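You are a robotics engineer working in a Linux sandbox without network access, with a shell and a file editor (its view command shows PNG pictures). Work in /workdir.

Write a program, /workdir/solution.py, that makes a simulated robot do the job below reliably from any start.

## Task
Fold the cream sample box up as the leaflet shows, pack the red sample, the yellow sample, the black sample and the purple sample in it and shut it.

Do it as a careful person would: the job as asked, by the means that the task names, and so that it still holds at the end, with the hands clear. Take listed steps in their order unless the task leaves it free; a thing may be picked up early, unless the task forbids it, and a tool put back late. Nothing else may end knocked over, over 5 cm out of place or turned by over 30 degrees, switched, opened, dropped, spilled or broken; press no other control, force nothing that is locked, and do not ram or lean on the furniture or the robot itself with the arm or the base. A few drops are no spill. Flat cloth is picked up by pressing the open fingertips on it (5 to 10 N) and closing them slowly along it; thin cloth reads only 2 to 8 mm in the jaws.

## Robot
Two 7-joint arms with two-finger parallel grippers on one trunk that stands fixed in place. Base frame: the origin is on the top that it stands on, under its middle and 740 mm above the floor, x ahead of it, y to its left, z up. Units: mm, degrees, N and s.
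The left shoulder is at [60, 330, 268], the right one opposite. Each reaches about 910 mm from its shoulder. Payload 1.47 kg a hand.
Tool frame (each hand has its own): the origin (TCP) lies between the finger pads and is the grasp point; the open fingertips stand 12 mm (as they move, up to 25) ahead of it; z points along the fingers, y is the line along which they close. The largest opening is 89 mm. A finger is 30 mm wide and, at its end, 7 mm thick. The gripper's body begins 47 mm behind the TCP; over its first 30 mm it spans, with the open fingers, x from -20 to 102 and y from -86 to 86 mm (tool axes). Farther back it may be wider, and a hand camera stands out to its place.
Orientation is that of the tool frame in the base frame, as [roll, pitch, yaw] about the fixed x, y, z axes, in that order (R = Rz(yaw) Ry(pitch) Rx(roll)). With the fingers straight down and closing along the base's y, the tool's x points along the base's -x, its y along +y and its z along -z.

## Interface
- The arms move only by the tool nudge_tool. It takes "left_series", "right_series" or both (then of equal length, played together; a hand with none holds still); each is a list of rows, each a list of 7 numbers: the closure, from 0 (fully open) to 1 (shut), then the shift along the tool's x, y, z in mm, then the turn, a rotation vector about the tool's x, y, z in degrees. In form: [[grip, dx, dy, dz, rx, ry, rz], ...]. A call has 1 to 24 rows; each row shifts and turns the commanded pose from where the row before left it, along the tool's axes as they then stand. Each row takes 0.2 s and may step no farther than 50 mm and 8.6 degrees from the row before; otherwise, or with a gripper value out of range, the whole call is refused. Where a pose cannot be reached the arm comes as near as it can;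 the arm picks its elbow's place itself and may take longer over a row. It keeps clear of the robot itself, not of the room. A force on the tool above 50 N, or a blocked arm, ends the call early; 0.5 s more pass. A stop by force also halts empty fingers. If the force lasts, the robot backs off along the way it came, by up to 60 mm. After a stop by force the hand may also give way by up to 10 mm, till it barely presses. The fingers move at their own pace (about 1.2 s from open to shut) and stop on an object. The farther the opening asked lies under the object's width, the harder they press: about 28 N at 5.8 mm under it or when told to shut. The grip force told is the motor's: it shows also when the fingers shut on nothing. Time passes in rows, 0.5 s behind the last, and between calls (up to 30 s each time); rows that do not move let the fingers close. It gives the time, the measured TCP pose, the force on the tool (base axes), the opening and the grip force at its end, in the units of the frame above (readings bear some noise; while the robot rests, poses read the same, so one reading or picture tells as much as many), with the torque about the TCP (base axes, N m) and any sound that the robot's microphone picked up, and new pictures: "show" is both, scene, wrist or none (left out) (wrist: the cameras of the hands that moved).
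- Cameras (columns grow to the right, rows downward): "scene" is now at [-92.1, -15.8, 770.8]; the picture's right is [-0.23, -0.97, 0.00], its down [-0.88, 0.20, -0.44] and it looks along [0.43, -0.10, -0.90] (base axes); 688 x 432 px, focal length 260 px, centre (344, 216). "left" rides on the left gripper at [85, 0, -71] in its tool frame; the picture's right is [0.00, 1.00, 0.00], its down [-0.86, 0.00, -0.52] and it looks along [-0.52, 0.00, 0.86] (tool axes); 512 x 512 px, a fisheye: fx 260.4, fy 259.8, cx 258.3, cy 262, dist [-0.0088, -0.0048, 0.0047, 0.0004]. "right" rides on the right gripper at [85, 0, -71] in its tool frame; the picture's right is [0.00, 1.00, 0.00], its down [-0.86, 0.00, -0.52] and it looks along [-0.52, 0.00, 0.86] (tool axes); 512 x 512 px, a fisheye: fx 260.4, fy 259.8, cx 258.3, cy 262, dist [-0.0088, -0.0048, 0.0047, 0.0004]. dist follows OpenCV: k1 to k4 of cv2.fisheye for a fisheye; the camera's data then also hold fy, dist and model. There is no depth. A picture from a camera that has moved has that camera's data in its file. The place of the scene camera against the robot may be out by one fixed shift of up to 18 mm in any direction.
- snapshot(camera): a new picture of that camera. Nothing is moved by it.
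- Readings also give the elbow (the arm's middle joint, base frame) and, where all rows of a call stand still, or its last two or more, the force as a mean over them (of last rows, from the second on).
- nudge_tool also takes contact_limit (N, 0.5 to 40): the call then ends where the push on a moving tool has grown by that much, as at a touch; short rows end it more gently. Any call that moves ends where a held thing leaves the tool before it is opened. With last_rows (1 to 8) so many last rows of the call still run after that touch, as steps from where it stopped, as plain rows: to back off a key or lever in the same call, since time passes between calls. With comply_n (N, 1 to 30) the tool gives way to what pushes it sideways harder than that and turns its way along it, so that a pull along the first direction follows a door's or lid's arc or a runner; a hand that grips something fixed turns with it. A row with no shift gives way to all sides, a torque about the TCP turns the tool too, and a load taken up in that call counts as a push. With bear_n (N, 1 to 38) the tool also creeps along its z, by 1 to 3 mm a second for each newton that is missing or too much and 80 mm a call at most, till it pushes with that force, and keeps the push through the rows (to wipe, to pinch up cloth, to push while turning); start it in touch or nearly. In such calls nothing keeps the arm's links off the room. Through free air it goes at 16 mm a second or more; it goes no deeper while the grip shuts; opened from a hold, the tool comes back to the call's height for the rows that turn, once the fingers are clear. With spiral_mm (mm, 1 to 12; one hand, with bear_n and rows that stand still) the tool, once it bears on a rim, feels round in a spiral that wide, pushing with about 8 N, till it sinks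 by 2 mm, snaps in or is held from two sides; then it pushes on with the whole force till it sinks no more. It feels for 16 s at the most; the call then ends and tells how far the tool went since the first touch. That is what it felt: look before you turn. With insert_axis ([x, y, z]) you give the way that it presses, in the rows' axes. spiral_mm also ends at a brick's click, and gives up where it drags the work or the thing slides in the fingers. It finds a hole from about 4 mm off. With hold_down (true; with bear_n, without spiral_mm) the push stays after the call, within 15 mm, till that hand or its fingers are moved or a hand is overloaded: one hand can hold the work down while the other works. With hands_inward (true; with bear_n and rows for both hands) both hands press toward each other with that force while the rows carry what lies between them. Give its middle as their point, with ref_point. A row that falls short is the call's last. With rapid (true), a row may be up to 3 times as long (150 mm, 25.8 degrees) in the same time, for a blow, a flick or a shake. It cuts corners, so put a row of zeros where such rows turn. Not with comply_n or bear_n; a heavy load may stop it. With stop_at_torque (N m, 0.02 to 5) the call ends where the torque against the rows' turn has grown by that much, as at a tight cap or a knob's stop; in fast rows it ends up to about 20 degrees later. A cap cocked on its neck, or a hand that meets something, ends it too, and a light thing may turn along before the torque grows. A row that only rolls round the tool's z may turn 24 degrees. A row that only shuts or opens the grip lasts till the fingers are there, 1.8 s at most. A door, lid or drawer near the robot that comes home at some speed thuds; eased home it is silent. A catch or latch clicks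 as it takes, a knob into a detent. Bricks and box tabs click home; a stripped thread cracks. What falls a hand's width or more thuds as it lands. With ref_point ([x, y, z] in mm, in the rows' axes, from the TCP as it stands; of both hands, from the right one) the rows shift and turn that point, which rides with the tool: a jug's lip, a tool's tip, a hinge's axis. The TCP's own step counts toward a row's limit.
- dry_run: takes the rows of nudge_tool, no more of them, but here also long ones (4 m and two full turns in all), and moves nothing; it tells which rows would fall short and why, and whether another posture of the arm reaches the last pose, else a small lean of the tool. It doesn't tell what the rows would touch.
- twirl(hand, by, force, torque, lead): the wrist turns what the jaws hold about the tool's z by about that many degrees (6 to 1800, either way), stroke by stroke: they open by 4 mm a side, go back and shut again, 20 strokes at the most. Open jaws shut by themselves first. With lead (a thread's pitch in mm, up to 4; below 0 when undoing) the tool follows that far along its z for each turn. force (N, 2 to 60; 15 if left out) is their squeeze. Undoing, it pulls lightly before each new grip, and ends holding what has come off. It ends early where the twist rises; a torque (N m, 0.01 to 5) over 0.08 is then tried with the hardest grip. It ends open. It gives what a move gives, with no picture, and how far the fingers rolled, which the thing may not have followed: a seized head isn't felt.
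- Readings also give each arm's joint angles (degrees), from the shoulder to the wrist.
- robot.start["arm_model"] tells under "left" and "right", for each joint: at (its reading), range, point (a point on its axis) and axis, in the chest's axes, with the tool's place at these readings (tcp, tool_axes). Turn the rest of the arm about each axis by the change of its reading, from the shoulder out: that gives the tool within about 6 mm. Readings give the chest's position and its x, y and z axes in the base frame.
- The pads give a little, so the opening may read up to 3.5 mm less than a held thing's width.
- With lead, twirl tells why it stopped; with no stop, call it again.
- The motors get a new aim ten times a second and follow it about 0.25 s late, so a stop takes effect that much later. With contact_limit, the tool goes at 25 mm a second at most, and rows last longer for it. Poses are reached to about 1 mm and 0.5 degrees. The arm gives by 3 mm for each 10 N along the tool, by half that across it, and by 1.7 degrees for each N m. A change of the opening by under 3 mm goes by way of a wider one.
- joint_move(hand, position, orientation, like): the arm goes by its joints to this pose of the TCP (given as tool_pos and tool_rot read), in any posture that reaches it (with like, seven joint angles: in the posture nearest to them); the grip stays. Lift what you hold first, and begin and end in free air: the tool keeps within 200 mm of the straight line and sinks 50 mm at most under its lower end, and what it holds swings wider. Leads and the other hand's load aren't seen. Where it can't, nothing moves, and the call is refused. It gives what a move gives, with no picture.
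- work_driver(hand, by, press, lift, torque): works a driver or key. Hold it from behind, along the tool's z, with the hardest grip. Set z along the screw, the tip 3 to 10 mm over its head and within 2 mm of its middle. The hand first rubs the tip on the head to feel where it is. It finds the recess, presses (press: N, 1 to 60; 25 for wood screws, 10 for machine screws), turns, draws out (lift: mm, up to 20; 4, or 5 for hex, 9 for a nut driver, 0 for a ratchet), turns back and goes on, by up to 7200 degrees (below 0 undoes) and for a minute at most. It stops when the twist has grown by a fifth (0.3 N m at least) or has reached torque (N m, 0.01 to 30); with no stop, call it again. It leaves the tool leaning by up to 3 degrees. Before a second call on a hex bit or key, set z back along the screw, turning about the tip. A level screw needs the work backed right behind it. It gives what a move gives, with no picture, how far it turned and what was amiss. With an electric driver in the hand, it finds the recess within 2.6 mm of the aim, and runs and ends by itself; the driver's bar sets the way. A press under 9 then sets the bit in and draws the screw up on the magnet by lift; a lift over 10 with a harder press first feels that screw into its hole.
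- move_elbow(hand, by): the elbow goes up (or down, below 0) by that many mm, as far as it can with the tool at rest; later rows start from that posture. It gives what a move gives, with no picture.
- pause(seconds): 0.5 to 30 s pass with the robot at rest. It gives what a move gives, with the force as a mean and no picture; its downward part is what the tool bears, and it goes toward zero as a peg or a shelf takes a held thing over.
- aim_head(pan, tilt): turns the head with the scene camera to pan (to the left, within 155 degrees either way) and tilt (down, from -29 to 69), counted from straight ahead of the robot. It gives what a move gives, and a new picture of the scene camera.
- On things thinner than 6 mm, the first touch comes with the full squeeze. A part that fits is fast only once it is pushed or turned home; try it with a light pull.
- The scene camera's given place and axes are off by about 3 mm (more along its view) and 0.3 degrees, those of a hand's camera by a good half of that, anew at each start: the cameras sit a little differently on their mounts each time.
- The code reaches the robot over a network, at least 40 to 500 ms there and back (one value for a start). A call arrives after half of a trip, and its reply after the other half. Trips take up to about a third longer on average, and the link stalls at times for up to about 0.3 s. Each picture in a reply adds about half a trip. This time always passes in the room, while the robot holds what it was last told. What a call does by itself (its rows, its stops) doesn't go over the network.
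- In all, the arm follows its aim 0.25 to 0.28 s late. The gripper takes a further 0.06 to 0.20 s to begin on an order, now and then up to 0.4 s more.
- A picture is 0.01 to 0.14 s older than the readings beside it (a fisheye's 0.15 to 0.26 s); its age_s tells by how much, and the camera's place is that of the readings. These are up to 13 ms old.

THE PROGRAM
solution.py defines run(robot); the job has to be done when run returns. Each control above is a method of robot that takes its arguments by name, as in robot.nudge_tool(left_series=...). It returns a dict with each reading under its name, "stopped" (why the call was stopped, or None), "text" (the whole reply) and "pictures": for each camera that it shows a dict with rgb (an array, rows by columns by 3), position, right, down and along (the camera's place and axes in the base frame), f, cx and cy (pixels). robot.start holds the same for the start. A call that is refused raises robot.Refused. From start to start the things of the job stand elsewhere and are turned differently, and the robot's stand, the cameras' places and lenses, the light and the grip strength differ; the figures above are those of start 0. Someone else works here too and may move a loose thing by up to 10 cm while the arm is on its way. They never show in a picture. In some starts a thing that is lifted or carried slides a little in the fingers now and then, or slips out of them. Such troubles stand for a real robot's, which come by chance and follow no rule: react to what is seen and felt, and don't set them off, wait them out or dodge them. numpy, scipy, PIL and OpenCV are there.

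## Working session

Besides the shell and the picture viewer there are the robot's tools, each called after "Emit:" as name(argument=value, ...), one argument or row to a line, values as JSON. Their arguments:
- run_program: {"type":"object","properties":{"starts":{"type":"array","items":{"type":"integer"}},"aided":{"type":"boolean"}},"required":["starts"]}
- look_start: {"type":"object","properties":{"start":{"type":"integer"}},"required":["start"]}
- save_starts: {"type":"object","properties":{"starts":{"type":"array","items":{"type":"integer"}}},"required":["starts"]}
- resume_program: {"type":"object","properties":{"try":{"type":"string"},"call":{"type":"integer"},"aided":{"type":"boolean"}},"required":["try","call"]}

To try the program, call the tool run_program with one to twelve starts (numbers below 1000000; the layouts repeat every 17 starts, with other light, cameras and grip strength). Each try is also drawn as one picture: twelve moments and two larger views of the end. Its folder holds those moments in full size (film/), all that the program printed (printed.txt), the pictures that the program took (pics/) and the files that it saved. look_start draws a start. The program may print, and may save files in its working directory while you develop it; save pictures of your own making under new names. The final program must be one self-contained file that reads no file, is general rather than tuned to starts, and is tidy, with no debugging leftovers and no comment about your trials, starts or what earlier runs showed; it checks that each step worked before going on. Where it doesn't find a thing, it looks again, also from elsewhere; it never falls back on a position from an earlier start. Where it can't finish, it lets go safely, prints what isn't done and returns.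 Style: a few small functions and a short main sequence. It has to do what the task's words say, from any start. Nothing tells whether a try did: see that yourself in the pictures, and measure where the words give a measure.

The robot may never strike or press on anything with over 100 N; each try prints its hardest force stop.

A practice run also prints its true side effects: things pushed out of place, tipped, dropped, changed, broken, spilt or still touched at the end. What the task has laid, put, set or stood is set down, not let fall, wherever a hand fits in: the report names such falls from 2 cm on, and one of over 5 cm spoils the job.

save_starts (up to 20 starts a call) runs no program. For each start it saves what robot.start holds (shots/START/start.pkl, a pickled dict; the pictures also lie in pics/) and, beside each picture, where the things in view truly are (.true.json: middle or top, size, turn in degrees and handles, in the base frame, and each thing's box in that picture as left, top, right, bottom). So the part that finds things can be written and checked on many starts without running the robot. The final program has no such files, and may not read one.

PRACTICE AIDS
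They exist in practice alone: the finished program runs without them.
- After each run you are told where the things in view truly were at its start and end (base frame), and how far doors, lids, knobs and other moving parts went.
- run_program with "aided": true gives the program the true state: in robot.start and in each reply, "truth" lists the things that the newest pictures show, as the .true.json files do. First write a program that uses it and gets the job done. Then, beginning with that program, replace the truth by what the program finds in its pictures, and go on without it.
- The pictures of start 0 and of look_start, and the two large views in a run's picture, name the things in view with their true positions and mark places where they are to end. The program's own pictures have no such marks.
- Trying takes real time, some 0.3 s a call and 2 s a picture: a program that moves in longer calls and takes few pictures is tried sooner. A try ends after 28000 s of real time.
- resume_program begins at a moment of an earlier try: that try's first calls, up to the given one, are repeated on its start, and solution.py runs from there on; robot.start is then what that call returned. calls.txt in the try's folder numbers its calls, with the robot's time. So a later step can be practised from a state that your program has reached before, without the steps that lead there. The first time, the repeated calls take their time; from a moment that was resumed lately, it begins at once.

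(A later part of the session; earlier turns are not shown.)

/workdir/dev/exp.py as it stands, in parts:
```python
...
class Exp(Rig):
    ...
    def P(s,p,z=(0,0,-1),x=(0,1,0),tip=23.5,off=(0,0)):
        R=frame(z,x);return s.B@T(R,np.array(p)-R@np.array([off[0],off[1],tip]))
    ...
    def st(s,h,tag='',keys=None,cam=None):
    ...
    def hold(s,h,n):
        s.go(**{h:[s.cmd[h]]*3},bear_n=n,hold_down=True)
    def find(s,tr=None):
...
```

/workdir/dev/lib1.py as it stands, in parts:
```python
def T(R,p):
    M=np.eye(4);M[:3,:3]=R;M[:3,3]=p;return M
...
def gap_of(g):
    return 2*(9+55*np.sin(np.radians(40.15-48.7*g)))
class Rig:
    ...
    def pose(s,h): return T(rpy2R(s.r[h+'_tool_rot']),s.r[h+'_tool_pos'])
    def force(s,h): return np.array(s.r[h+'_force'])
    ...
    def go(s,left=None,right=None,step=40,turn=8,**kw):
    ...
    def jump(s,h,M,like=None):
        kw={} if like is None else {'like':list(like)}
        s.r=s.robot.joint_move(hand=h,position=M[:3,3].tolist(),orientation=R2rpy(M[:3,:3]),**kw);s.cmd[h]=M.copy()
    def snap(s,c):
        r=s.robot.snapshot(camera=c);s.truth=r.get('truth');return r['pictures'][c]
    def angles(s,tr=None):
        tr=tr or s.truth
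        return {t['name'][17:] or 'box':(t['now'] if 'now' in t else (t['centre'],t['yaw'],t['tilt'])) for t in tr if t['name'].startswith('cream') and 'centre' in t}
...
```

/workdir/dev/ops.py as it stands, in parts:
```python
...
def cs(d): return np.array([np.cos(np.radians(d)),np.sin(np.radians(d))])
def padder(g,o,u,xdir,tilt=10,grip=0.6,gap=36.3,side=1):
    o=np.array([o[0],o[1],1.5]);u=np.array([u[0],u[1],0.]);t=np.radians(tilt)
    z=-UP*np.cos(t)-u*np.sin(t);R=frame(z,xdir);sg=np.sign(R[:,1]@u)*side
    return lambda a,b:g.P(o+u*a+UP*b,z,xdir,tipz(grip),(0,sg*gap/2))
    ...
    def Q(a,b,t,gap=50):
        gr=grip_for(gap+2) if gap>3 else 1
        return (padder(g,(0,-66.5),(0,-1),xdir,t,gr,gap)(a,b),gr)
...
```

View /workdir/runs/050_start7/film.png

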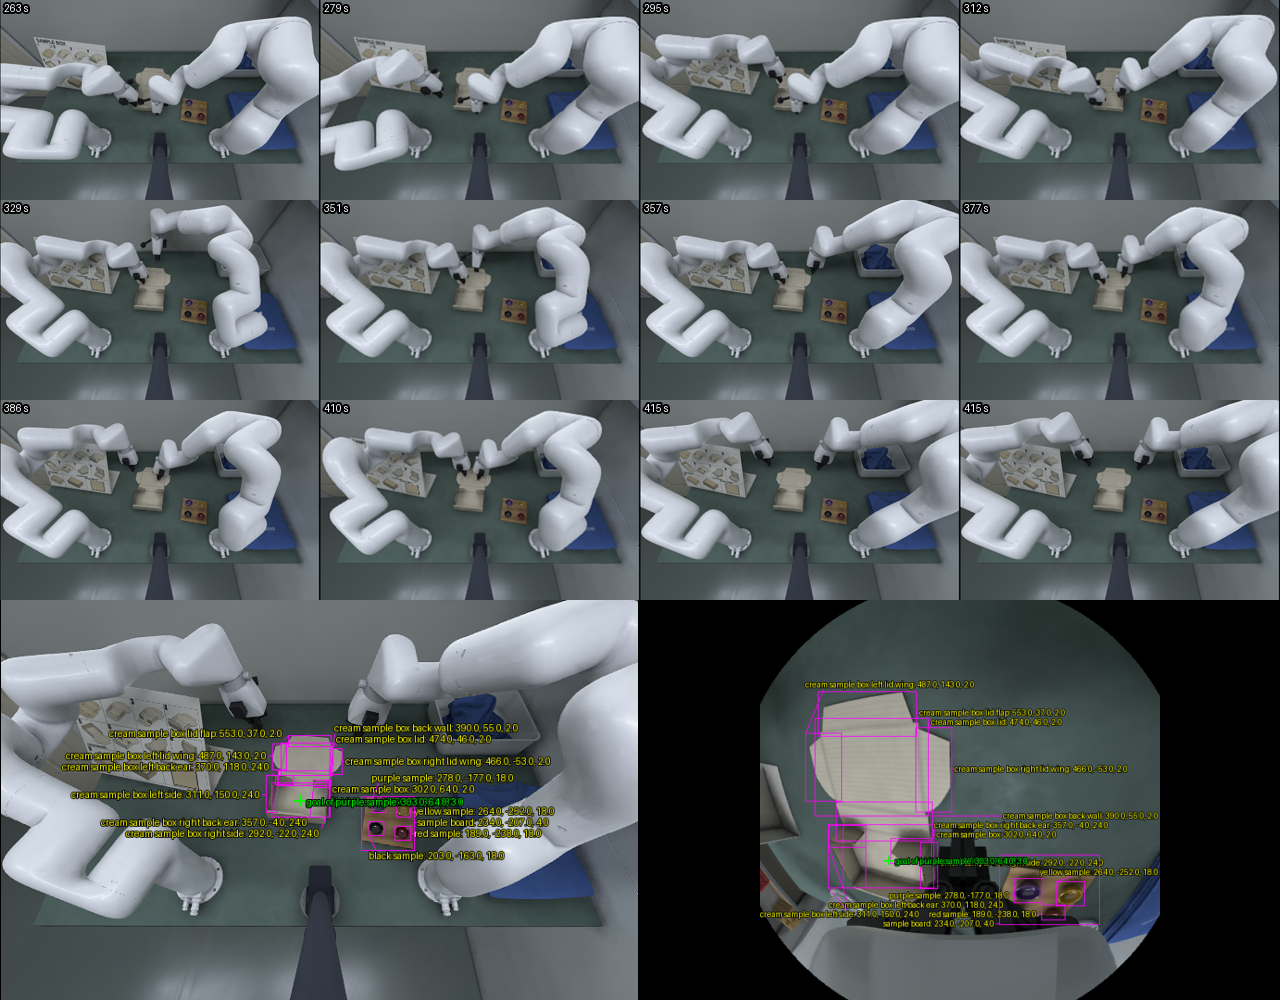

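```bash
cd /workdir/dev
cat > t1.py <<'E'
def run(robot):
    g=Exp(robot);g.snap('scene');g.find(g.truth);P=g.P;X=(-1,0,0);Y=(0,1,0);h='right'
    g.grip['right']=1;g.grip['left']=1
    g.go(left=[P((-40,188,70),(0.1,0,-1)),P((-40,188,30),(0.1,0,-1))]);g.go(left=[P((-40,188,4),(0.1,0,-1))],step=20);g.hold('left',25)
    g.snap('right');g.find(g.truth);B0=g.B.copy();L=37.5;ub=g.B[:3,0]
    def ang(): return g.angles(g.r['truth']).get('right lid wing')
    for tilt,dz,i,step in((7,0,4,6),(7,1.5,4,6),(7,1.5,7,6),(7,1.5,7,1.5),(0,1.5,7,3),(20,1.5,7,3)):
        g.B=B0.copy();Q=padder(g,(82,188),(1,0),Y,tilt,0.6,36.3)
        g.go(right=[(Q(L+9,25),0.6),Q(L+9,4)]);g.go(right=[Q(L+9,-1.5-dz)],step=3)
        e=lambda:(np.linalg.inv(g.B)@(g.pose(h)-Q(L,-1.5))[:,3])[[0,2]].round(1)
        F=lambda:(g.B[:3,:3].T@g.force(h))[[0,2]].round(1)
        print((tilt,dz,i,step),'down',e(),F(),end=' ')
        g.go(right=[Q(L-i,-1.5-dz)],step=4);print('in',e(),F(),g.r['right_finger_gap'],end=' ')
        g.go(right=[Q(L-i,-1.5+3)],step=step);print('\n    up3',e(),F(),ang(),end=' ')
        g.go(right=[Q(L-i-1,-1.5+8)],step=step);print('up8',e(),F(),ang())
        g.go(right=[Q(L+9,8)]);g.go(right=[Q(L+9,25),Q(L-10,25)]);g.go(right=[Q(L-10,1)],step=10);g.go(right=[Q(L-10,25)])
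E
./mk; tail -1 ../runs/050_start7/calls.txt
```

```text
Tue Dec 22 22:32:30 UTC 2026
217 415.2 s snapshot
```

Emit:
resume_program(
  try="050_start7",
  call=217,
  aided=true,
)

```text
start 7: the program ran to its end; ended at 493 s after 59 calls; force stops 0; side effects: sample box lid is still touched; picture: runs/051_start7/film.png
truly, at the start (base frame, mm): cream sample box middle [163.0, 130.0, 2.0], turned -98.0 degrees; red sample middle [189.0, -238.0, 18.0], turned -11.0 degrees; cream sample box inside top [165.0, 130.0, 3.0], turned -98.0 degrees; yellow sample middle [264.0, -252.0, 18.0], turned -11.0 degrees; black sample middle [203.0, -163.0, 18.0], turned -11.0 degrees; purple sample middle [278.0, -177.0, 18.0], turned -11.0 degrees; blue work t-shirt middle [592.0, -533.0, 48.0], its own corners (two of the hem, then the upper outer ends) [[498.0, -541.0, 8.0], [602.0, -513.0, 6.0], [512.0, -662.0, 16.0], [523.0, -473.0, 5.0]], the middle of its top edge [703.0, -565.0, 8.0], 12% lying open; cream sample box lid flap middle [413.0, 94.0, 2.0], turned to 0.0 degrees (shut 90.0, open 0.0); cream sample box right lid wing middle [324.0, 8.0, 2.0], turned to 0.0 degrees (shut 90.0, open 0.0); cream sample box lid middle [335.0, 106.0, 2.0], turned to -0.0 degrees (shut 90.0, open 0.0); white laundry tub middle [600.0, -555.0, 45.0], turned -90.0 degrees; cream sample box left lid wing middle [351.0, 203.0, 2.0], turned to 0.0 degrees (shut 90.0, open 0.0); cream sample box right back ear middle [236.0, 10.0, 2.0], turned to 0.0 degrees (shut 90.0, open 0.0); cream sample box back wall middle [252.0, 118.0, 2.0], turned to -0.0 degrees (shut 90.0, open 0.0); cream sample box left back ear middle [266.0, 225.0, 2.0], turned to 0.0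 degrees (shut 90.0, open 0.0); folded blue work t-shirt middle [189.0, -564.0, 29.0], turned -89.0 degrees
truly, at the end (base frame, mm): cream sample box middle [303.0, 63.0, 2.0], turned -96.0 degrees; red sample middle [189.0, -238.0, 18.0], turned -11.0 degrees; cream sample box inside top [305.0, 62.0, 3.0], turned -96.0 degrees; yellow sample middle [264.0, -252.0, 18.0], turned -11.0 degrees; black sample middle [203.0, -163.0, 18.0], turned -11.0 degrees; purple sample middle [278.0, -177.0, 18.0], turned -11.0 degrees; cream sample box lid middle [476.0, 43.0, 1.0], turned to 0.1 degrees (shut 90.0, open 0.0); cream sample box right lid wing middle [467.0, -55.0, 2.0], turned to 0.0 degrees (shut 90.0, open 0.0); cream sample box left lid wing middle [489.0, 141.0, 2.0], turned to 0.3 degrees (shut 90.0, open 0.0); cream sample box lid flap middle [555.0, 34.0, 2.0], turned to 0.2 degrees (shut 90.0, open 0.0); cream sample box back wall middle [392.0, 53.0, 2.0], turned to -0.1 degrees (shut 90.0, open 0.0); cream sample box left back ear middle [372.0, 117.0, 24.0], turned to 91.3 degrees (shut 90.0, open 0.0); cream sample box right back ear middle [358.0, -5.0, 24.0], turned to 92.5 degrees (shut 90.0, open 0.0); cream sample box right side middle [294.0, -24.0, 24.0], turned to 89.0 degrees (shut 90.0, open 0.0); cream sample box left side middle [313.0, 149.0, 24.0], turned to 88.9 degrees (shut 90.0, open 0.0); cream sample box inner wall middle [244.0, 69.0, 25.0], turned to 94.8 degrees (shut 90.0, open 0.0)
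truly, parts that move: cream sample box lid flap turns from 90 (shut) to 0 (open) degrees: 0 at the start, 0 to 1.3 on the way, 0.2 at the end; cream sample box right lid wing turns from 90 (shut) to 0 (open) degrees: 0 at the start, -0.1 to 6.6 on the way, 0 at the end; cream sample box lid turns from 90 (shut) to 0 (open) degrees: -0 at the start, -0 to 0.3 on the way, 0.1 at the end; cream sample box left lid wing turns from 90 (shut) to 0 (open) degrees: 0 at the start, -0.2 to 1 on the way, 0.3 at the end; cream sample box right back ear turns from 90 (shut) to 0 (open) degrees: 0 at the start, -28.3 to 159.1 on the way, 92.5 at the end; cream sample box back wall turns from 90 (shut) to 0 (open) degrees: -0 at the start, -0.3 to -0 on the way, -0.1 at the end; cream sample box left back ear turns from 90 (shut) to 0 (open) degrees: 0 at the start, -30.7 to 156.8 on the way, 91.3 at the end; cream sample box front wall turns from 90 (shut) to 0 (open) degrees: 89.3 at the start, 89.3 to 89.5 on the way, 89.4 at the end
(7, 0, 4, 6) down [8.4 1.1] [-0.5  1.8] in [-1.  1.] [5.2 4.7] 37.2 
    up3 [-1.   1.1] [4.8 0.4] 0.3 up8 [-4.1  7.9] [-0.5  0.2] 1.0
(7, 1.5, 4, 6) down [9.1 1.1] [0.5 6.3] in [-1.3  0.8] [5.6 7. ] 37.2 
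    up3 [-1.1  2.2] [4.4 0.4] 1.7 up8 [-1.7  5.6] [ 4.4 -0.9] 6.5
(7, 1.5, 7, 6) down [7.7 1.1] [1.2 5.8] in [-2.4  0.8] [11.1  9.6] 38.9 
    up3 [-1.9  1. ] [9.  0.3] 0.2 up8 [-2.4  4.7] [ 9.3 -0.3] 6.4
(7, 1.5, 7, 1.5) down [9.2 1.2] [1.6 5.7] in [-1.7  0.8] [9.  8.5] 38.5 
    up3 [-1.3  1. ] [ 7.1 -0.5] 0.2 up8 [-2.   5.2] [ 7.9 -0.5] 6.6
(0, 1.5, 7, 3) down [7.4 2.6] [0.5 5.8] in [-0.5  0.4] [11.1  6.9] 39.0 
    up3 [-0.2  1.9] [9.1 1.3] 2.3 up8 [-2.2  5.1] [0.7 0.5] 1.0
(20, 1.5, 7, 3) down [9.7 1.4] [1.9 6.4] in [-5.2  4.1] [ 6.2 11.4] 36.4 
    up3 [-6.7  5. ] [2.3 2.7] -0.0 up8 [-8.7  7.8] [-0.1 -0.1] 0.0
```

```bash
cd /workdir/runs/051_start7; grep -E "^#" log.txt | grep -v "STOP=None" | cut -c1-260; cd /workdir/dev; cat > t1.py <<'E'
def run(robot):
    g=Exp(robot);g.snap('scene');g.find(g.truth);P=g.P;X=(-1,0,0);Y=(0,1,0);h='right'
    g.grip['right']=0.6;g.grip['left']=1
    g.snap('right');g.find(g.truth);B0=g.B.copy();L=37.5;ub=g.B[:3,0]
    def ang(): return g.angles(g.r['truth']).get('right lid wing'),(g.r['stopped'] or '')[30:60]
    for tilt,dz,i,step,gr in((3.5,0,4,6,0.2),(3.5,1.5,7,6,0.2),(3.5,-0.7,7,6,0.2),(3.5,-1.5,7,6,0.2),(7,-0.7,7,6,0.6),(5.5,1.5,7,6,0.6)):
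        g.B=B0.copy();gap=gap_of(gr)-2;Q=padder(g,(82,188),(1,0),Y,tilt,gr,gap)
        g.go(right=[(Q(L+9,25),gr),Q(L+9,4)]);g.go(right=[Q(L+9,-1.5-dz)],step=3)
        e=lambda:(np.linalg.inv(g.B)@(g.pose(h)-Q(L,-1.5))[:,3])[[0,2]].round(1)
        F=lambda:(g.B[:3,:3].T@g.force(h))[[0,2]].round(1)
        print((tilt,dz,i,step),'down',e(),F(),g.r['right_finger_gap'],round(gap,1),end=' ')
        g.go(right=[Q(L-i,-1.5-dz)],step=4);print('in',e(),F(),g.r['right_finger_gap'],end=' ')
        g.go(right=[Q(L-i-1,-1.5+8)],step=step/2);print('\n    up8',e(),F(),ang())
        g.go(right=[Q(L+9,8)]);g.go(right=[Q(L+9,25),Q(L-10,25),Q(L-10,1),Q(L-10,25)],step=15)
E
./mk; tail -1 ../runs/051_start7/calls.txt
```

```text
#46 nudge_tool {'right_series': 2} t=476.8 STOP=stopped in row 2 (right hand): the held thing left the tool; the commanded pose is now the measured one
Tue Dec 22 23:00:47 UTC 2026
276 493.2 s nudge_tool
```

Emit:
resume_program(
  try="051_start7",
  call=276,
  aided=true,
)

```text
start 7: the program ran to its end; ended at 552 s after 38 calls; force stops 0; side effects: sample box lid is still touched; picture: runs/052_start7/film.png
truly, at the start (base frame, mm): cream sample box middle [163.0, 130.0, 2.0], turned -98.0 degrees; red sample middle [189.0, -238.0, 18.0], turned -11.0 degrees; cream sample box inside top [165.0, 130.0, 3.0], turned -98.0 degrees; yellow sample middle [264.0, -252.0, 18.0], turned -11.0 degrees; black sample middle [203.0, -163.0, 18.0], turned -11.0 degrees; purple sample middle [278.0, -177.0, 18.0], turned -11.0 degrees; blue work t-shirt middle [592.0, -533.0, 48.0], its own corners (two of the hem, then the upper outer ends) [[498.0, -541.0, 8.0], [602.0, -513.0, 6.0], [512.0, -662.0, 16.0], [523.0, -473.0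, 5.0]], the middle of its top edge [703.0, -565.0, 8.0], 12% lying open; cream sample box lid flap middle [413.0, 94.0, 2.0], turned to 0.0 degrees (shut 90.0, open 0.0); cream sample box right lid wing middle [324.0, 8.0, 2.0], turned to 0.0 degrees (shut 90.0, open 0.0); cream sample box lid middle [335.0, 106.0, 2.0], turned to -0.0 degrees (shut 90.0, open 0.0); white laundry tub middle [600.0, -555.0, 45.0], turned -90.0 degrees; cream sample box left lid wing middle [351.0, 203.0, 2.0], turned to 0.0 degrees (shut 90.0, open 0.0); cream sample box right back ear middle [236.0, 10.0, 2.0], turned to 0.0 degrees (shut 90.0, open 0.0); cream sample box back wall middle [252.0, 118.0, 2.0], turned to -0.0 degrees (shut 90.0, open 0.0); cream sample box left back ear middle [266.0, 225.0, 2.0], turned to 0.0 degrees (shut 90.0, open 0.0); folded blue work t-shirt middle [189.0, -564.0, 29.0], turned -89.0 degrees
truly, at the end (base frame, mm): cream sample box middle [304.0, 63.0, 2.0], turned -96.0 degrees; red sample middle [189.0, -238.0, 18.0], turned -11.0 degrees; cream sample box inside top [306.0, 63.0, 3.0], turned -96.0 degrees; yellow sample middle [264.0, -252.0, 18.0], turned -11.0 degrees; black sample middle [203.0, -163.0, 18.0], turned -11.0 degrees; purple sample middle [278.0, -177.0, 18.0], turned -11.0 degrees; cream sample box right lid wing middle [468.0, -54.0, 2.0], turned to 0.4 degrees (shut 90.0, open 0.0); cream sample box lid middle [476.0, 44.0, 1.0], turned to 0.1 degrees (shut 90.0, open 0.0); cream sample box left lid wing middle [490.0, 142.0, 2.0], turned to 0.5 degrees (shut 90.0, open 0.0); cream sample box lid flap middle [555.0, 35.0, 2.0], turned to 0.2 degrees (shut 90.0, open 0.0); cream sample box back wall middle [393.0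, 54.0, 2.0], turned to -0.1 degrees (shut 90.0, open 0.0); cream sample box left back ear middle [373.0, 118.0, 24.0], turned to 91.2 degrees (shut 90.0, open 0.0); cream sample box right back ear middle [359.0, -5.0, 24.0], turned to 92.4 degrees (shut 90.0, open 0.0); cream sample box right side middle [295.0, -23.0, 24.0], turned to 89.0 degrees (shut 90.0, open 0.0); cream sample box left side middle [314.0, 150.0, 24.0], turned to 88.9 degrees (shut 90.0, open 0.0); cream sample box inner wall middle [245.0, 70.0, 25.0], turned to 94.9 degrees (shut 90.0, open 0.0)
truly, parts that move: cream sample box lid flap turns from 90 (shut) to 0 (open) degrees: 0 at the start, 0 to 0.2 on the way, 0.2 at the end; cream sample box right lid wing turns from 90 (shut) to 0 (open) degrees: 0 at the start, -0.1 to 7 on the way, 0.4 at the end; cream sample box lid turns from 90 (shut) to 0 (open) degrees: -0 at the start, -0 to 0.1 on the way, 0.1 at the end; cream sample box left lid wing turns from 90 (shut) to 0 (open) degrees: 0 at the start, 0 to 0.5 on the way, 0.5 at the end; cream sample box right back ear turns from 90 (shut) to 0 (open) degrees: 0 at the start, 0 to 92.6 on the way, 92.4 at the end; cream sample box back wall turns from 90 (shut) to 0 (open) degrees: -0 at the start, -0.1 to -0 on the way, -0.1 at the end; cream sample box left back ear turns from 90 (shut) to 0 (open) degrees: 0 at the start, 0 to 91.3 on the way, 91.2 at the end; cream sample box left side turns from 90 (shut) to 0 (open) degrees: 89 at the start, 88.9 to 89 on the way, 88.9 at the end
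(3.5, 0, 4, 6) down [8.9 1. ] [0.1 3.6] 72.1 71.7 in [-1.4  0.5] [3.2 4. ] 72.7 
    up8 [-1.4  5.3] [ 4.9 -2.7] (7.0, '')
(3.5, 1.5, 7, 6) down [8.4 0.7] [0.7 7.8] 72.3 71.7 in [-2.8 -0. ] [7. 7.] 74.4 
    up8 [-2.5  4.9] [ 8.1 -1.3] (6.8, '')
(3.5, -0.7, 7, 6) down [8.8 1.2] [-1.   2.8] 71.2 71.7 in [-2.7  0.4] [7.1 4.1] 73.8 
    up8 [-2.8  4.6] [ 7.5 -1.3] (6.4, '')
(3.5, -1.5, 7, 6) down [9.3 1.1] [0.2 0.3] 71.6 71.7 in [-3.2  0.4] [7.  2.5] 73.1 
    up8 [-3.3  4.9] [ 7.  -1.5] (7.0, '')
(7, -0.7, 7, 6) down [9.9 1.2] [0.5 4.1] 35.6 36.9 in [-2.6  1. ] [7.6 7.5] 37.6 
    up8 [-2.7  4.5] [ 6.  -1.1] (5.2, '')
(5.5, 1.5, 7, 6) down [8.9 0.8] [3.  6.3] 36.5 36.9 in [-2.9  0.6] [9.  9.6] 38.0 
    up8 [-3.1  4.9] [ 7.4 -1.4] (7.0, '')
```

```bash
cd /workdir/dev
cat >> ops.py <<'E'
def fold2(g,h,o,u,L,xdir,k,over=160,m=11,dwell=5,deep=2):
    Q=padder(g,o,u,xdir,4.5,0.4,53.5);ub=g.B[:3,:3]@np.r_[u,0]
    g.go(**{h:[(Q(L+10,40),0.4),Q(L+10,5)]})
    d=6
    for n in range(3):
        g.go(**{h:([Q(L+10,-2)] if n==0 else [])+[Q(L-d,-2)]},step=5)
        f=g.force(h)@ub;sh=(g.pose(h)-Q(L,-2))[:3,3]@ub
        print('seek',d,round(f,1),round(sh,1),g.force(h)[2])
        if f>5.5:break
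        d+=min(6,(8-f)/1.6)
    g.B=g.B.copy();g.B[:3,3]+=ub*(sh+0.3*f)
    path=[Q(*((L-np.interp(d,[0,20,60],[7,7,5]))*cs(d)+[0,-1.3])) for d in np.arange(0,61,6)]
    g.go(**{h:path},step=6);g.st(h,'pass1',k)
    C=padder(g,o,u,xdir,7,1,-13)
    g.go(**{h:[Q(L*0.85,L*0.8),Q(L+8,L*0.8+3),Q(L+8,L+8),(C(L+22,L+8),1),(None,1),C(L+12,L*0.6),C(L+8,2)]},step=20);g.st(h,'back',k)
    E=lambda a:C(*(L*cs(a)+1.5*cs(a-90)-m*cs(83)))
    A=lambda a,o=1.5:C(*((L-m)*cs(a)+o*cs(a-90)))
    g.go(**{h:[E(a) for a in(21,31,41,51,61,72,83)]+[A(a) for a in np.arange(96,140,13)]+[A(a) for a in np.linspace(135,over,4)[1:]]+[A(over,1.5-deep)]},step=10);g.st(h,'over',k)
    g.r=g.robot.pause(seconds=dwell);g.st(h,'max',k)
    g.go(**{h:[A(a,3) for a in(150,130,110,90,75)]+[C(12,L+20)]},step=20);g.st(h,'rest',k,cam=h)
E
cat > t1.py <<'E'
def run(robot):
    g=Exp(robot);g.snap('scene');g.find(g.truth);P=g.P;X=(1,0,0);Y=(0,1,0);h='right'
    g.grip['right']=0.6;g.grip['left']=1
    g.snap('right');g.find(g.truth)
    fold2(g,'right',(82,188),(1,0),37.5,Y,['right lid'],over=150,deep=1)
    g.cmd['left']=g.pose('left')
    g.go(left=[P((-40,188,70),(0.1,0,-1))]);g.r=g.robot.move_elbow(hand='left',by=120)
    g.go(left=[P((-60,135,70),(0.15,-0.1,-1),(-1,0,0))],right=[P((100,260,80),(0,-0.1,-1),(1,1,0)),P((20,290,80),(0,-0.1,-1),X)])
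    g.go(left=[P((-60,135,4),(0.15,-0.1,-1),(-1,0,0))],step=20);g.hold('left',25)
    g.snap('scene');g.find(g.truth)
    fold2(g,'right',(15,234.1),(0,1),37.5,X,['flap'],over=172,deep=2)
    g.cmd['left']=g.pose('left')
    g.go(left=[P((-60,135,70),(0.15,-0.1,-1),(-1,0,0)),P((-130,188,70),(0.1,0,-1))]);g.r=g.robot.move_elbow(hand='left',by=60);g.go(right=[P((50,180,80),(-0.2,0,-1),X)])
    g.go(right=[P((50,180,4),(-0.2,0,-1),X)],step=20);g.hold('right',25)
    g.snap('scene');g.find(g.truth)
    fold2(g,'left',(-82,188),(-1,0),37.5,Y,['left lid'],over=150,deep=1)
    g.cmd['right']=g.pose('right')
    g.go(right=[P((50,180,80),(-0.2,0,-1),X),P((150,175,120),(-0.2,0,-1),X)],left=[P((-150,175,120),(0.2,0,-1))]);g.A('end')
E
./mk; tail -1 ../runs/052_start7/calls.txt
```

```text
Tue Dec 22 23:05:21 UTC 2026
314 551.6 s nudge_tool
```

Emit:
resume_program(
  try="052_start7",
  call=314,
  aided=true,
)

```text
start 7: the program ran to its end; ended at 640 s after 41 calls; force stops 0; side effects: none; picture: runs/053_start7/film.png
truly, at the start (base frame, mm): cream sample box middle [163.0, 130.0, 2.0], turned -98.0 degrees; red sample middle [189.0, -238.0, 18.0], turned -11.0 degrees; cream sample box inside top [165.0, 130.0, 3.0], turned -98.0 degrees; yellow sample middle [264.0, -252.0, 18.0], turned -11.0 degrees; black sample middle [203.0, -163.0, 18.0], turned -11.0 degrees; purple sample middle [278.0, -177.0, 18.0], turned -11.0 degrees; blue work t-shirt middle [592.0, -533.0, 48.0], its own corners (two of the hem, then the upper outer ends) [[498.0, -541.0, 8.0], [602.0, -513.0, 6.0], [512.0, -662.0, 16.0], [523.0, -473.0, 5.0]], the middle of its top edge [703.0, -565.0, 8.0], 12% lying open; cream sample box lid flap middle [413.0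, 94.0, 2.0], turned to 0.0 degrees (shut 90.0, open 0.0); cream sample box right lid wing middle [324.0, 8.0, 2.0], turned to 0.0 degrees (shut 90.0, open 0.0); cream sample box lid middle [335.0, 106.0, 2.0], turned to -0.0 degrees (shut 90.0, open 0.0); white laundry tub middle [600.0, -555.0, 45.0], turned -90.0 degrees; cream sample box left lid wing middle [351.0, 203.0, 2.0], turned to 0.0 degrees (shut 90.0, open 0.0); cream sample box right back ear middle [236.0, 10.0, 2.0], turned to 0.0 degrees (shut 90.0, open 0.0); cream sample box back wall middle [252.0, 118.0, 2.0], turned to -0.0 degrees (shut 90.0, open 0.0); cream sample box left back ear middle [266.0, 225.0, 2.0], turned to 0.0 degrees (shut 90.0, open 0.0); folded blue work t-shirt middle [189.0, -564.0, 29.0], turned -89.0 degrees
truly, at the end (base frame, mm): cream sample box middle [305.0, 68.0, 2.0], turned -98.0 degrees; red sample middle [189.0, -238.0, 18.0], turned -11.0 degrees; cream sample box inside top [307.0, 67.0, 3.0], turned -98.0 degrees; yellow sample middle [264.0, -252.0, 18.0], turned -11.0 degrees; black sample middle [203.0, -163.0, 18.0], turned -11.0 degrees; purple sample middle [278.0, -177.0, 18.0], turned -11.0 degrees; cream sample box right lid wing middle [466.0, -54.0, 2.0], turned to 0.6 degrees (shut 90.0, open 0.0); cream sample box left lid wing middle [493.0, 142.0, 2.0], turned to 0.2 degrees (shut 90.0, open 0.0); cream sample box right back ear middle [358.0, -2.0, 24.0], turned to 92.4 degrees (shut 90.0, open 0.0); cream sample box left back ear middle [376.0, 120.0, 24.0], turned to 91.2 degrees (shut 90.0, open 0.0); cream sample box lid middle [477.0, 44.0, 2.0], turned to 0.0 degrees (shut 90.0, open 0.0); cream sample box right side middle [293.0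, -19.0, 24.0], turned to 88.9 degrees (shut 90.0, open 0.0); cream sample box left side middle [317.0, 154.0, 24.0], turned to 88.9 degrees (shut 90.0, open 0.0); cream sample box lid flap middle [556.0, 33.0, 2.0], turned to 0.2 degrees (shut 90.0, open 0.0); cream sample box back wall middle [394.0, 55.0, 2.0], turned to -0.0 degrees (shut 90.0, open 0.0); sample board middle [234.0, -207.0, 4.0], turned -11.0 degrees
truly, parts that move: cream sample box lid flap turns from 90 (shut) to 0 (open) degrees: 0 at the start, 0 to 0.5 on the way, 0.2 at the end; cream sample box right lid wing turns from 90 (shut) to 0 (open) degrees: 0 at the start, 0 to 7 on the way, 0.6 at the end; cream sample box lid turns from 90 (shut) to 0 (open) degrees: -0 at the start, -0 to 0.2 on the way, 0 at the end; cream sample box left lid wing turns from 90 (shut) to 0 (open) degrees: 0 at the start, 0 to 0.7 on the way, 0.2 at the end; cream sample box right back ear turns from 90 (shut) to 0 (open) degrees: 0 at the start, 0 to 92.5 on the way, 92.4 at the end; cream sample box back wall turns from 90 (shut) to 0 (open) degrees: -0 at the start, -0.2 to -0 on the way, -0 at the end; cream sample box left back ear turns from 90 (shut) to 0 (open) degrees: 0 at the start, 0 to 91.3 on the way, 91.2 at the end; cream sample box right side turns from 90 (shut) to 0 (open) degrees: 89 at the start, 88.9 to 89 on the way, 88.9 at the end
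seek 6 6.5 -2.4 5.5
pass1 r [ 71.9 188.8  27.9] e [0. 0. 0.] F [ 0.1  0.  -0.4] rlw=0.0 
back r [133.8 187.9   3.9] e [0. 0. 0.] F [ 0.9 -0.4 -0.3] rlw=0.0 
over r [ 65.4 188.3  15.5] e [0. 0. 0.] F [ 0.3  0.1 -0.6] rlw=0.0 
max r [ 65.7 188.2  15.5] e [ 0.3 -0.1  0. ] F [-0.4  0.5  0.1] rlw=0.1 
rest r [101.  187.8  58.8] e [0. 0. 0.] F [ 0.1 -0.5  0.6] rlw=0.1 
seek 6 5.1 -2.7 -0.5
seek 7.798289735140111 5.5 -3.1 0.8
pass1 r [ 14.5 224.2  29.1] e [0. 0. 0.] F [0.3 0.3 1.1] lf=-0.0 
back r [ 14.2 286.1   3.8] e [0. 0. 0.] F [ 0.3 -0.1  0.5] lf=-0.0 
over r [ 15.1 213.8   4.7] e [0. 0. 0.] F [-1.2 -0.   0.3] lf=-0.0 
max r [ 15.2 214.1   4.9] e [0.1 0.3 0.2] F [ 0.4 -0.1  1.1] lf=0.0 
rest r [ 15.2 253.4  59.6] e [0. 0. 0.] F [-0.3  0.9 -0.8] lf=0.0 
seek 6 6.7 -1.7 5.1
pass1 l [-72.6 188.5  29. ] e [0. 0. 0.] F [-0.3  0.4 -0.2] llw=0.2 
back l [-134.8  199.8   31.9] e [0. 0. 0.] F [0.5 0.2 0.5] llw=0.2 stopped in row 11 (left hand): the arm was blocked (forearm on something outside); the com
over l [-119.9  196.8   14.7] e [0. 0. 0.] F [0.7 0.4 0. ] llw=0.2 stopped in row 7 (left hand): the arm was blocked (forearm on something outside); the comm
max l [-119.4  197.    15. ] e [0.4 0.2 0.3] F [ 0.4  1.4 -0.3] llw=0.2 
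rest l [-100.4  187.8   59.2] e [0. 0. 0.] F [-0.6  0.   0.4] llw=0.2 
end ([305.0, 68.0, 2.0], -98.0, 0) lbe=91 ls=89 rbe=92 rs=89
```

```bash
cd /workdir/dev; cat > t1.py <<'E'
def run(robot):
    g=Exp(robot);g.snap('scene');g.find(g.truth);P=g.P;X=(-1,0,0);Y=(0,1,0);h='right'
    g.grip['right']=0.6;g.grip['left']=1
    g.snap('right');g.find(g.truth);B0=g.B.copy();L=37.5;ub=g.B[:3,0]
    def ang(): return g.angles(g.r['truth']).get('right lid wing'),(g.r['stopped'] or '')[30:60]
    for tilt,i,gr in((4.5,7,0.4),(4.5,11,0.4)):
        g.B=B0.copy();gap=gap_of(gr)-2;Q=padder(g,(82,188),(1,0),Y,tilt,gr,gap)
        g.go(right=[(Q(L+9,25),gr),Q(L+9,4)]);g.go(right=[Q(L+9,-2)],step=3)
        e=lambda:(np.linalg.inv(g.B)@(g.pose(h)-Q(L,-1.5))[:,3])[[0,2]].round(1)
        F=lambda:(g.B[:3,:3].T@g.force(h))[[0,2]].round(1)
        g.go(right=[Q(L-i,-2)],step=4);print('in',e(),F(),g.r['right_finger_gap'])
        for d in np.arange(6,50,6):
            g.go(right=[Q(*((L-i)*cs(d)+[0,-1.3]))],step=6);print(d,e(),F(),ang(),g.r['right_finger_gap'],g.r['right_finger_force'])
            if d>15 and ang()[0]<3:break
        else: break
        g.go(right=[Q(L+9,25)])
E
./mk; tail -1 ../runs/052_start7/calls.txt
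```

```text
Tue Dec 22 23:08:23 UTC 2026
314 551.6 s nudge_tool
```

Emit:
resume_program(
  try="052_start7",
  call=314,
  aided=true,
)

```text
start 7: the program ran to its end; ended at 565 s after 13 calls; force stops 0; side effects: sample box lid is still touched; sample box right dust is still touched; picture: runs/054_start7/film.png
truly, at the start (base frame, mm): cream sample box middle [163.0, 130.0, 2.0], turned -98.0 degrees; red sample middle [189.0, -238.0, 18.0], turned -11.0 degrees; cream sample box inside top [165.0, 130.0, 3.0], turned -98.0 degrees; yellow sample middle [264.0, -252.0, 18.0], turned -11.0 degrees; black sample middle [203.0, -163.0, 18.0], turned -11.0 degrees; purple sample middle [278.0, -177.0, 18.0], turned -11.0 degrees; blue work t-shirt middle [592.0, -533.0, 48.0], its own corners (two of the hem, then the upper outer ends) [[498.0, -541.0, 8.0], [602.0, -513.0, 6.0], [512.0, -662.0, 16.0], [523.0, -473.0, 5.0]], the middle of its top edge [703.0, -565.0, 8.0], 12% lying open; cream sample box lid flap middle [413.0, 94.0, 2.0], turned to 0.0 degrees (shut 90.0, open 0.0); cream sample box right lid wing middle [324.0, 8.0, 2.0], turned to 0.0 degrees (shut 90.0, open 0.0); cream sample box lid middle [335.0, 106.0, 2.0], turned to -0.0 degrees (shut 90.0, open 0.0); white laundry tub middle [600.0, -555.0, 45.0], turned -90.0 degrees; cream sample box left lid wing middle [351.0, 203.0, 2.0], turned to 0.0 degrees (shut 90.0, open 0.0); cream sample box right back ear middle [236.0, 10.0, 2.0], turned to 0.0 degrees (shut 90.0, open 0.0); cream sample box back wall middle [252.0, 118.0, 2.0], turned to -0.0 degrees (shut 90.0, open 0.0); cream sample box left back ear middle [266.0, 225.0, 2.0], turned to 0.0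 degrees (shut 90.0, open 0.0); folded blue work t-shirt middle [189.0, -564.0, 29.0], turned -89.0 degrees
truly, at the end (base frame, mm): cream sample box middle [304.0, 63.0, 2.0], turned -96.0 degrees; red sample middle [189.0, -238.0, 18.0], turned -11.0 degrees; cream sample box inside top [306.0, 63.0, 3.0], turned -96.0 degrees; yellow sample middle [264.0, -252.0, 18.0], turned -11.0 degrees; black sample middle [203.0, -163.0, 18.0], turned -11.0 degrees; purple sample middle [278.0, -177.0, 18.0], turned -11.0 degrees; cream sample box right lid wing middle [469.0, -52.0, 11.0], turned to 32.9 degrees (shut 90.0, open 0.0); cream sample box lid middle [477.0, 44.0, 1.0], turned to 0.1 degrees (shut 90.0, open 0.0); cream sample box left lid wing middle [490.0, 142.0, 2.0], turned to 0.5 degrees (shut 90.0, open 0.0); cream sample box lid flap middle [556.0, 35.0, 2.0], turned to 0.2 degrees (shut 90.0, open 0.0); cream sample box back wall middle [393.0, 54.0, 2.0], turned to -0.1 degrees (shut 90.0, open 0.0); cream sample box left back ear middle [373.0, 118.0, 24.0], turned to 91.2 degrees (shut 90.0, open 0.0); cream sample box right back ear middle [359.0, -5.0, 24.0], turned to 92.4 degrees (shut 90.0, open 0.0); cream sample box right side middle [295.0, -23.0, 24.0], turned to 89.0 degrees (shut 90.0, open 0.0); cream sample box left side middle [314.0, 150.0, 24.0], turned to 88.9 degrees (shut 90.0, open 0.0); cream sample box wall top middle [241.0, 71.0, 47.0], turned to 84.1 degrees (shut 90.0, open 0.0)
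truly, parts that move: cream sample box lid flap turns from 90 (shut) to 0 (open) degrees: 0 at the start, 0 to 0.2 on the way, 0.2 at the end; cream sample box right lid wing turns from 90 (shut) to 0 (open) degrees: 0 at the start, 0 to 32.9 on the way, 32.9 at the end; cream sample box lid turns from 90 (shut) to 0 (open) degrees: -0 at the start, -0 to 0.1 on the way, 0.1 at the end; cream sample box left lid wing turns from 90 (shut) to 0 (open) degrees: 0 at the start, 0 to 0.5 on the way, 0.5 at the end; cream sample box right back ear turns from 90 (shut) to 0 (open) degrees: 0 at the start, 0 to 92.4 on the way, 92.4 at the end; cream sample box back wall turns from 90 (shut) to 0 (open) degrees: -0 at the start, -0.1 to -0 on the way, -0.1 at the end; cream sample box left back ear turns from 90 (shut) to 0 (open) degrees: 0 at the start, 0 to 91.2 on the way, 91.2 at the end; cream sample box right side turns from 90 (shut) to 0 (open) degrees: 89 at the start, 89 to 89 on the way, 89 at the end
in [-1.9  0.6] [8.  3.8] 56.1
6 [-1.7  1.8] [ 8.3 -0.8] (2.1, '') 55.7 3.6
12 [-1.7  4.1] [ 7.2 -1.1] (5.6, '') 55.1 3.1
18 [-2.3  6.7] [ 7.7 -1.4] (9.6, '') 55.4 3.3
24 [-2.6  9. ] [ 8.1 -1.6] (12.7, '') 55.4 2.7
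30 [-3.6 11.2] [ 9.  -1.5] (16.0, '') 55.4 4.4
36 [-5.2 14.4] [ 9.7 -2.3] (20.8, '') 56.2 5.1
42 [-6.8 17. ] [10.4 -0.2] (25.8, '') 56.4 5.4
48 [-9.  20.9] [10.3  2.4] (32.6, '') 56.4 6.4
```

```bash
cd /workdir/dev; python3 - <<'E'
s=open('ops.py').read()
s=s.replace("""    path=[Q(*((L-np.interp(d,[0,20,60],[7,7,5]))*cs(d)+[0,-1.3])) for d in np.arange(0,61,6)]
    g.go(**{h:path},step=6);g.st(h,'pass1',k)
    C=padder(g,o,u,xdir,7,1,-13)""","""    path=[Q(*((L-np.interp(d,[0,30,70],[7.5,7.5,4]))*cs(d)+[0,-1.3])) for d in np.r_[np.arange(0,36,2.5),np.arange(39,72,5)]]
    g.go(**{h:path},step=6);g.st(h,'pass1',k)
    C=padder(g,o,u,xdir,7,1,-13)""")
open('ops.py','w').write(s)
E
cat > t1.py <<'E'
def run(robot):
    g=Exp(robot);g.snap('scene');g.find(g.truth);P=g.P;X=(1,0,0);Y=(0,1,0);h='right'
    g.grip['right']=0.6;g.grip['left']=1
    g.snap('right');g.find(g.truth)
    fold2(g,'right',(82,188),(1,0),37.5,Y,['right lid'],over=150,deep=1)
    g.cmd['left']=g.pose('left')
    g.go(left=[P((-40,188,70),(0.1,0,-1))]);g.r=g.robot.move_elbow(hand='left',by=120)
    g.go(left=[P((-60,135,70),(0.15,-0.1,-1),(-1,0,0))],right=[P((100,260,80),(0,-0.1,-1),(1,1,0)),P((20,290,80),(0,-0.1,-1),X)])
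    g.go(left=[P((-60,135,4),(0.15,-0.1,-1),(-1,0,0))],step=20);g.hold('left',25)
    g.snap('scene');g.find(g.truth)
    fold2(g,'right',(15,234.1),(0,1),37.5,X,['flap'],over=172,deep=2)
    g.cmd['left']=g.pose('left')
    g.go(left=[P((-60,135,70),(0.15,-0.1,-1),(-1,0,0)),P((-130,188,70),(0.1,0,-1))]);print(g.r['left_elbow'],g.r['left_joint angles'])
E
./mk; grep -A2 -E "^#(3[0-9]) " ../runs/053_start7/log.txt | grep -E "^#|    l" | cut -c1-190
```

```text
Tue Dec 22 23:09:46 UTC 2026
#30 nudge_tool {'right_series': 3, 'bear_n': 25, 'hold_down': True} t=617.0 STOP=None
    l [502.1, 175.0, 82.2] [173.9, 0.0, -6.4] F[-0.2, 0.0, 0.1] g0.0 q[157.3, -15.6, -139.7, 129.0, -6.4, 38.1, 15.1]
#31 snapshot {'camera': 'scene'} t=None STOP=None
#32 nudge_tool {'left_series': 2} t=618.7 STOP=None
    l [505.5, 145.3, 29.7] [175.7, 0.1, -7.4] F[1.1, -0.2, -1.3] g52.4 q[159.6, -28.0, -138.8, 125.8, -24.9, 34.3, 30.7]
#33 nudge_tool {'left_series': 6} t=620.7 STOP=None
    l [505.5, 133.7, 24.2] [176.0, 0.0, -7.5] F[-1.0, 6.9, 5.1] g55.2 q[156.6, -32.1, -134.2, 124.2, -32.5, 36.0, 37.1]
#34 nudge_tool {'left_series': 11} t=623.7 STOP=None
    l [502.1, 116.0, 52.4] [175.3, -0.1, -7.8] F[0.4, 0.2, -0.2] g52.9 q[154.9, -29.6, -129.6, 123.6, -29.1, 39.0, 36.5]
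#35 nudge_tool {'left_series': 11} t=626.6 STOP=stopped in row 11 (left hand): the arm was blocked (forearm on something outside); the commanded pose is now the measured one
    l [521.2, 176.9, 55.2] [173.5, -1.6, -8.3] F[0.1, -0.5, 0.5] g0.0 q[144.7, -28.3, -127.9, 126.1, -26.8, 36.5, 26.2]
#36 nudge_tool {'left_series': 18} t=628.7 STOP=stopped in row 7 (left hand): the arm was blocked (forearm on something outside); the commanded pose is now the measured one
    l [516.3, 162.6, 38.0] [173.3, -1.4, -7.6] F[0.3, -0.7, 0.0] g0.0 q[148.1, -30.6, -130.2, 126.1, -29.7, 34.5, 30.4]
#37 pause {'seconds': 5} t=634.5 STOP=None
    l [516.4, 162.2, 38.3] [173.2, -1.4, -7.6] F[1.3, -0.6, -0.3] g0.0 q[148.1, -30.6, -130.2, 126.1, -29.7, 34.5, 30.4]
#38 nudge_tool {'left_series': 9} t=637.0 STOP=None
    l [505.4, 144.6, 82.5] [173.0, 0.3, -7.6] F[0.1, 0.6, 0.4] g0.0 q[143.8, -25.8, -122.0, 125.4, -22.6, 41.4, 28.5]
#39 snapshot {'camera': 'left'} t=None STOP=None
#40 nudge_tool {'left_series': 5, 'right_series': 5} t=639.4 STOP=None
    l [499.6, 196.9, 143.3] [168.7, 0.1, -7.9] F[-0.3, -0.2, -0.4] g0.0 q[117.9, -15.4, -103.2, 128.1, -5.1, 47.2, 9.6]
```

Emit:
resume_program(
  try="052_start7",
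  call=314,
  aided=true,
)

```text
start 7: the program ran to its end; ended at 615 s after 26 calls; force stops 0; side effects: none; picture: runs/055_start7/film.png
truly, at the start (base frame, mm): cream sample box middle [163.0, 130.0, 2.0], turned -98.0 degrees; red sample middle [189.0, -238.0, 18.0], turned -11.0 degrees; cream sample box inside top [165.0, 130.0, 3.0], turned -98.0 degrees; yellow sample middle [264.0, -252.0, 18.0], turned -11.0 degrees; black sample middle [203.0, -163.0, 18.0], turned -11.0 degrees; purple sample middle [278.0, -177.0, 18.0], turned -11.0 degrees; blue work t-shirt middle [592.0, -533.0, 48.0], its own corners (two of the hem, then the upper outer ends) [[498.0, -541.0, 8.0], [602.0, -513.0, 6.0], [512.0, -662.0, 16.0], [523.0, -473.0, 5.0]], the middle of its top edge [703.0, -565.0, 8.0], 12% lying open; cream sample box lid flap middle [413.0, 94.0, 2.0], turned to 0.0 degrees (shut 90.0, open 0.0); cream sample box right lid wing middle [324.0, 8.0, 2.0], turned to 0.0 degrees (shut 90.0, open 0.0); cream sample box lid middle [335.0, 106.0, 2.0], turned to -0.0 degrees (shut 90.0, open 0.0); white laundry tub middle [600.0, -555.0, 45.0], turned -90.0 degrees; cream sample box left lid wing middle [351.0, 203.0, 2.0], turned to 0.0 degrees (shut 90.0, open 0.0); cream sample box right back ear middle [236.0, 10.0, 2.0], turned to 0.0 degrees (shut 90.0, open 0.0); cream sample box back wall middle [252.0, 118.0, 2.0], turned to -0.0 degrees (shut 90.0, open 0.0); cream sample box left back ear middle [266.0, 225.0, 2.0], turned to 0.0 degrees (shut 90.0, open 0.0); folded blue work t-shirt middle [189.0, -564.0, 29.0], turned -89.0 degrees
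truly, at the end (base frame, mm): cream sample box middle [302.0, 66.0, 2.0], turned -98.0 degrees; red sample middle [189.0, -238.0, 18.0], turned -11.0 degrees; cream sample box inside top [303.0, 66.0, 3.0], turned -98.0 degrees; yellow sample middle [264.0, -252.0, 18.0], turned -11.0 degrees; black sample middle [203.0, -163.0, 18.0], turned -11.0 degrees; purple sample middle [278.0, -177.0, 18.0], turned -11.0 degrees; cream sample box lid flap middle [552.0, 31.0, 2.0], turned to 0.0 degrees (shut 90.0, open 0.0); cream sample box left lid wing middle [490.0, 140.0, 2.0], turned to 0.7 degrees (shut 90.0, open 0.0); cream sample box lid middle [473.0, 42.0, 2.0], turned to 0.1 degrees (shut 90.0, open 0.0); cream sample box right lid wing middle [464.0, -41.0, 18.0], turned to 85.9 degrees (shut 90.0, open 0.0); cream sample box left back ear middle [372.0, 119.0, 25.0], turned to 91.2 degrees (shut 90.0, open 0.0); cream sample box back wall middle [390.0, 54.0, 2.0], turned to -0.1 degrees (shut 90.0, open 0.0); cream sample box left side middle [314.0, 153.0, 24.0], turned to 88.9 degrees (shut 90.0, open 0.0); cream sample box right back ear middle [355.0, -3.0, 25.0], turned to 92.4 degrees (shut 90.0, open 0.0); cream sample box left front ear middle [247.0, 133.0, 25.0], turned to 89.6 degrees (shut 90.0, open 0.0); cream sample box right side middle [290.0, -20.0, 24.0], turned to 88.9 degrees (shut 90.0, open 0.0)
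truly, parts that move: cream sample box lid flap turns from 90 (shut) to 0 (open) degrees: 0 at the start, 0 to 0.2 on the way, 0 at the end; cream sample box right lid wing turns from 90 (shut) to 0 (open) degrees: 0 at the start, 0 to 146.9 on the way, 85.9 at the end; cream sample box lid turns from 90 (shut) to 0 (open) degrees: -0 at the start, -0 to 0.2 on the way, 0.1 at the end; cream sample box left lid wing turns from 90 (shut) to 0 (open) degrees: 0 at the start, 0 to 0.7 on the way, 0.7 at the end; cream sample box right back ear turns from 90 (shut) to 0 (open) degrees: 0 at the start, 0 to 92.4 on the way, 92.4 at the end; cream sample box back wall turns from 90 (shut) to 0 (open) degrees: -0 at the start, -0.2 to -0 on the way, -0.1 at the end; cream sample box left back ear turns from 90 (shut) to 0 (open) degrees: 0 at the start, 0 to 91.2 on the way, 91.2 at the end; cream sample box right side turns from 90 (shut) to 0 (open) degrees: 89 at the start, 88.9 to 89 on the way, 88.9 at the end
seek 6 6.5 -2.4 5.5
pass1 r [ 72.9 189.6  32.1] e [5.5 1.7 0.7] F [ 8.4 -2.   5.7] rlw=58.3 
back r [134.3 188.3   3.2] e [0. 0. 0.] F [ 0.9 -0.4 -0.4] rlw=26.1 
over r [ 67.3 188.3  16.3] e [1.3 0.3 1. ] F [ 4.  -0.5  1.8] rlw=146.2 
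max r [ 66.8 188.4  16.4] e [0.8 0.3 1.1] F [3.3 0.2 1.6] rlw=146.9 
rest r [100.9 188.5  59.7] e [0. 0. 0.] F [-0.4 -0.8  0.3] rlw=85.9 
seek 6 4.8 -2.1 2.1
seek 8.011039641592678 6.7 -2.6 1.3
pass1 r [ 13.9 219.8  31.4] e [0. 0. 0.] F [-0.3 -0.5 -0.7] lf=0.0 
back r [ 15.1 286.    3.8] e [0. 0. 0.] F [-0.  -0.5  1.2] lf=0.0 
over r [ 14.9 214.5   5. ] e [0. 0. 0.] F [ 0.2 -0.5 -0.4] lf=0.0 
max r [ 14.8 214.7   5.3] e [-0.   0.2  0.3] F [ 0.2  0.9 -0.1] lf=0.0 
rest r [ 15.  253.2  59.3] e [0. 0. 0.] F [ 0.  -1.   0.1] lf=0.0 
[205.8, 417.2, 515.2] [131.7, -29.6, -113.0, 127.6, -31.1, 43.2, 32.8]
```

```bash
cd /workdir/dev; grep -A2 -E "^#(1[7-9]|20) " ../runs/055_start7/log.txt | grep -E "^#|    r" | cut -c1-190; python3 - <<'E'
s=open('ops.py').read()
s=s.replace("""        g.go(**{h:([Q(L+10,-2)] if n==0 else [])+[Q(L-d,-2)]},step=5)""","""        g.go(**{h:([Q(L+10,-4),Q(L+9,-4)] if n==0 else [])+[Q(L-d,-4)]},step=5)""")
s=s.replace("""        print('seek',d,round(f,1),round(sh,1),g.force(h)[2])
        if f>5.5:break""","""        print('seek',d,round(f,1),round(sh,1),g.force(h)[2],(g.pose(h)-Q(L,-1.5))[2,3])
        if f>6.5:break""")
s=s.replace("""for d in np.r_[np.arange(0,36,2.5),np.arange(39,72,5)]]""","""for d in np.r_[np.arange(-2.5,36,2.5),np.arange(39,72,5)]]""")
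open('ops.py','w').write(s)
E
cat > t1.py <<'E'
def run(robot):
    g=Exp(robot);g.snap('scene');g.find(g.truth);P=g.P;X=(1,0,0);Y=(0,1,0);h='right'
    g.grip['right']=1;g.grip['left']=1
    fold2(g,'right',(15,234.1),(0,1),37.5,X,['flap'],over=172,deep=2)
    if g.angles().get('lid flap',0)<30:return
    g.cmd['left']=g.pose('left')
    g.go(left=[P((-60,135,70),(0.15,-0.1,-1),(-1,0,0)),P((-130,188,110),(0.1,0,-1))])
    g.jump('left',P((-130,188,110),(0.1,0,-1)),like=[-15,10,0,120,0,60,0]);print(g.r['left_elbow'],g.r['left_joint angles'])
    g.go(right=[P((45,180,80),(-0.2,0,-1),X)])
    g.go(right=[P((45,180,4),(-0.2,0,-1),X)],step=20);g.hold('right',25)
    g.snap('scene');g.find(g.truth)
    fold2(g,'left',(-82,188),(-1,0),37.5,Y,['left lid'],over=152,deep=1)
    g.cmd['right']=g.pose('right')
    g.go(right=[P((45,180,80),(-0.2,0,-1),X),P((150,175,120),(-0.2,0,-1),X)],left=[P((-130,175,120),(0.2,0,-1))]);g.A('end')
E
./mk; sed -n '328,332p' ../runs/055_start7/calls.txt
```

```text
#17 nudge_tool {'right_series': 3} t=587.9 STOP=None
    r [556.0, 19.4, 30.3] [175.5, 0.1, -96.3] F[-0.7, 0.1, -0.9] g53.5 q[44.1, 43.4, -12.6, 88.4, 14.6, 53.2, 121.7]
#18 nudge_tool {'right_series': 6} t=589.9 STOP=None
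    r [545.1, 21.2, 24.3] [176.0, 0.3, -96.6] F[4.8, -0.1, 2.1] g55.3 q[45.3, 42.2, -12.6, 91.8, 14.7, 50.5, 122.5]
#19 nudge_tool {'right_series': 1} t=590.9 STOP=None
    r [544.6, 21.0, 24.2] [176.2, 0.3, -96.7] F[6.7, -0.8, 1.3] g55.4 q[45.4, 42.0, -12.7, 92.1, 14.7, 50.3, 122.7]
#20 nudge_tool {'right_series': 22} t=596.1 STOP=None
    r [522.0, 25.1, 54.8] [175.5, 0.2, -96.4] F[-0.5, 0.4, -0.7] g53.5 q[47.4, 36.4, -13.0, 95.9, 13.8, 52.4, 124.2]
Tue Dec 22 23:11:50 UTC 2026
328 584.5 s nudge_tool
329 585.9 s nudge_tool
330 586.2 s snapshot
331 587.9 s nudge_tool
332 589.9 s nudge_tool
```

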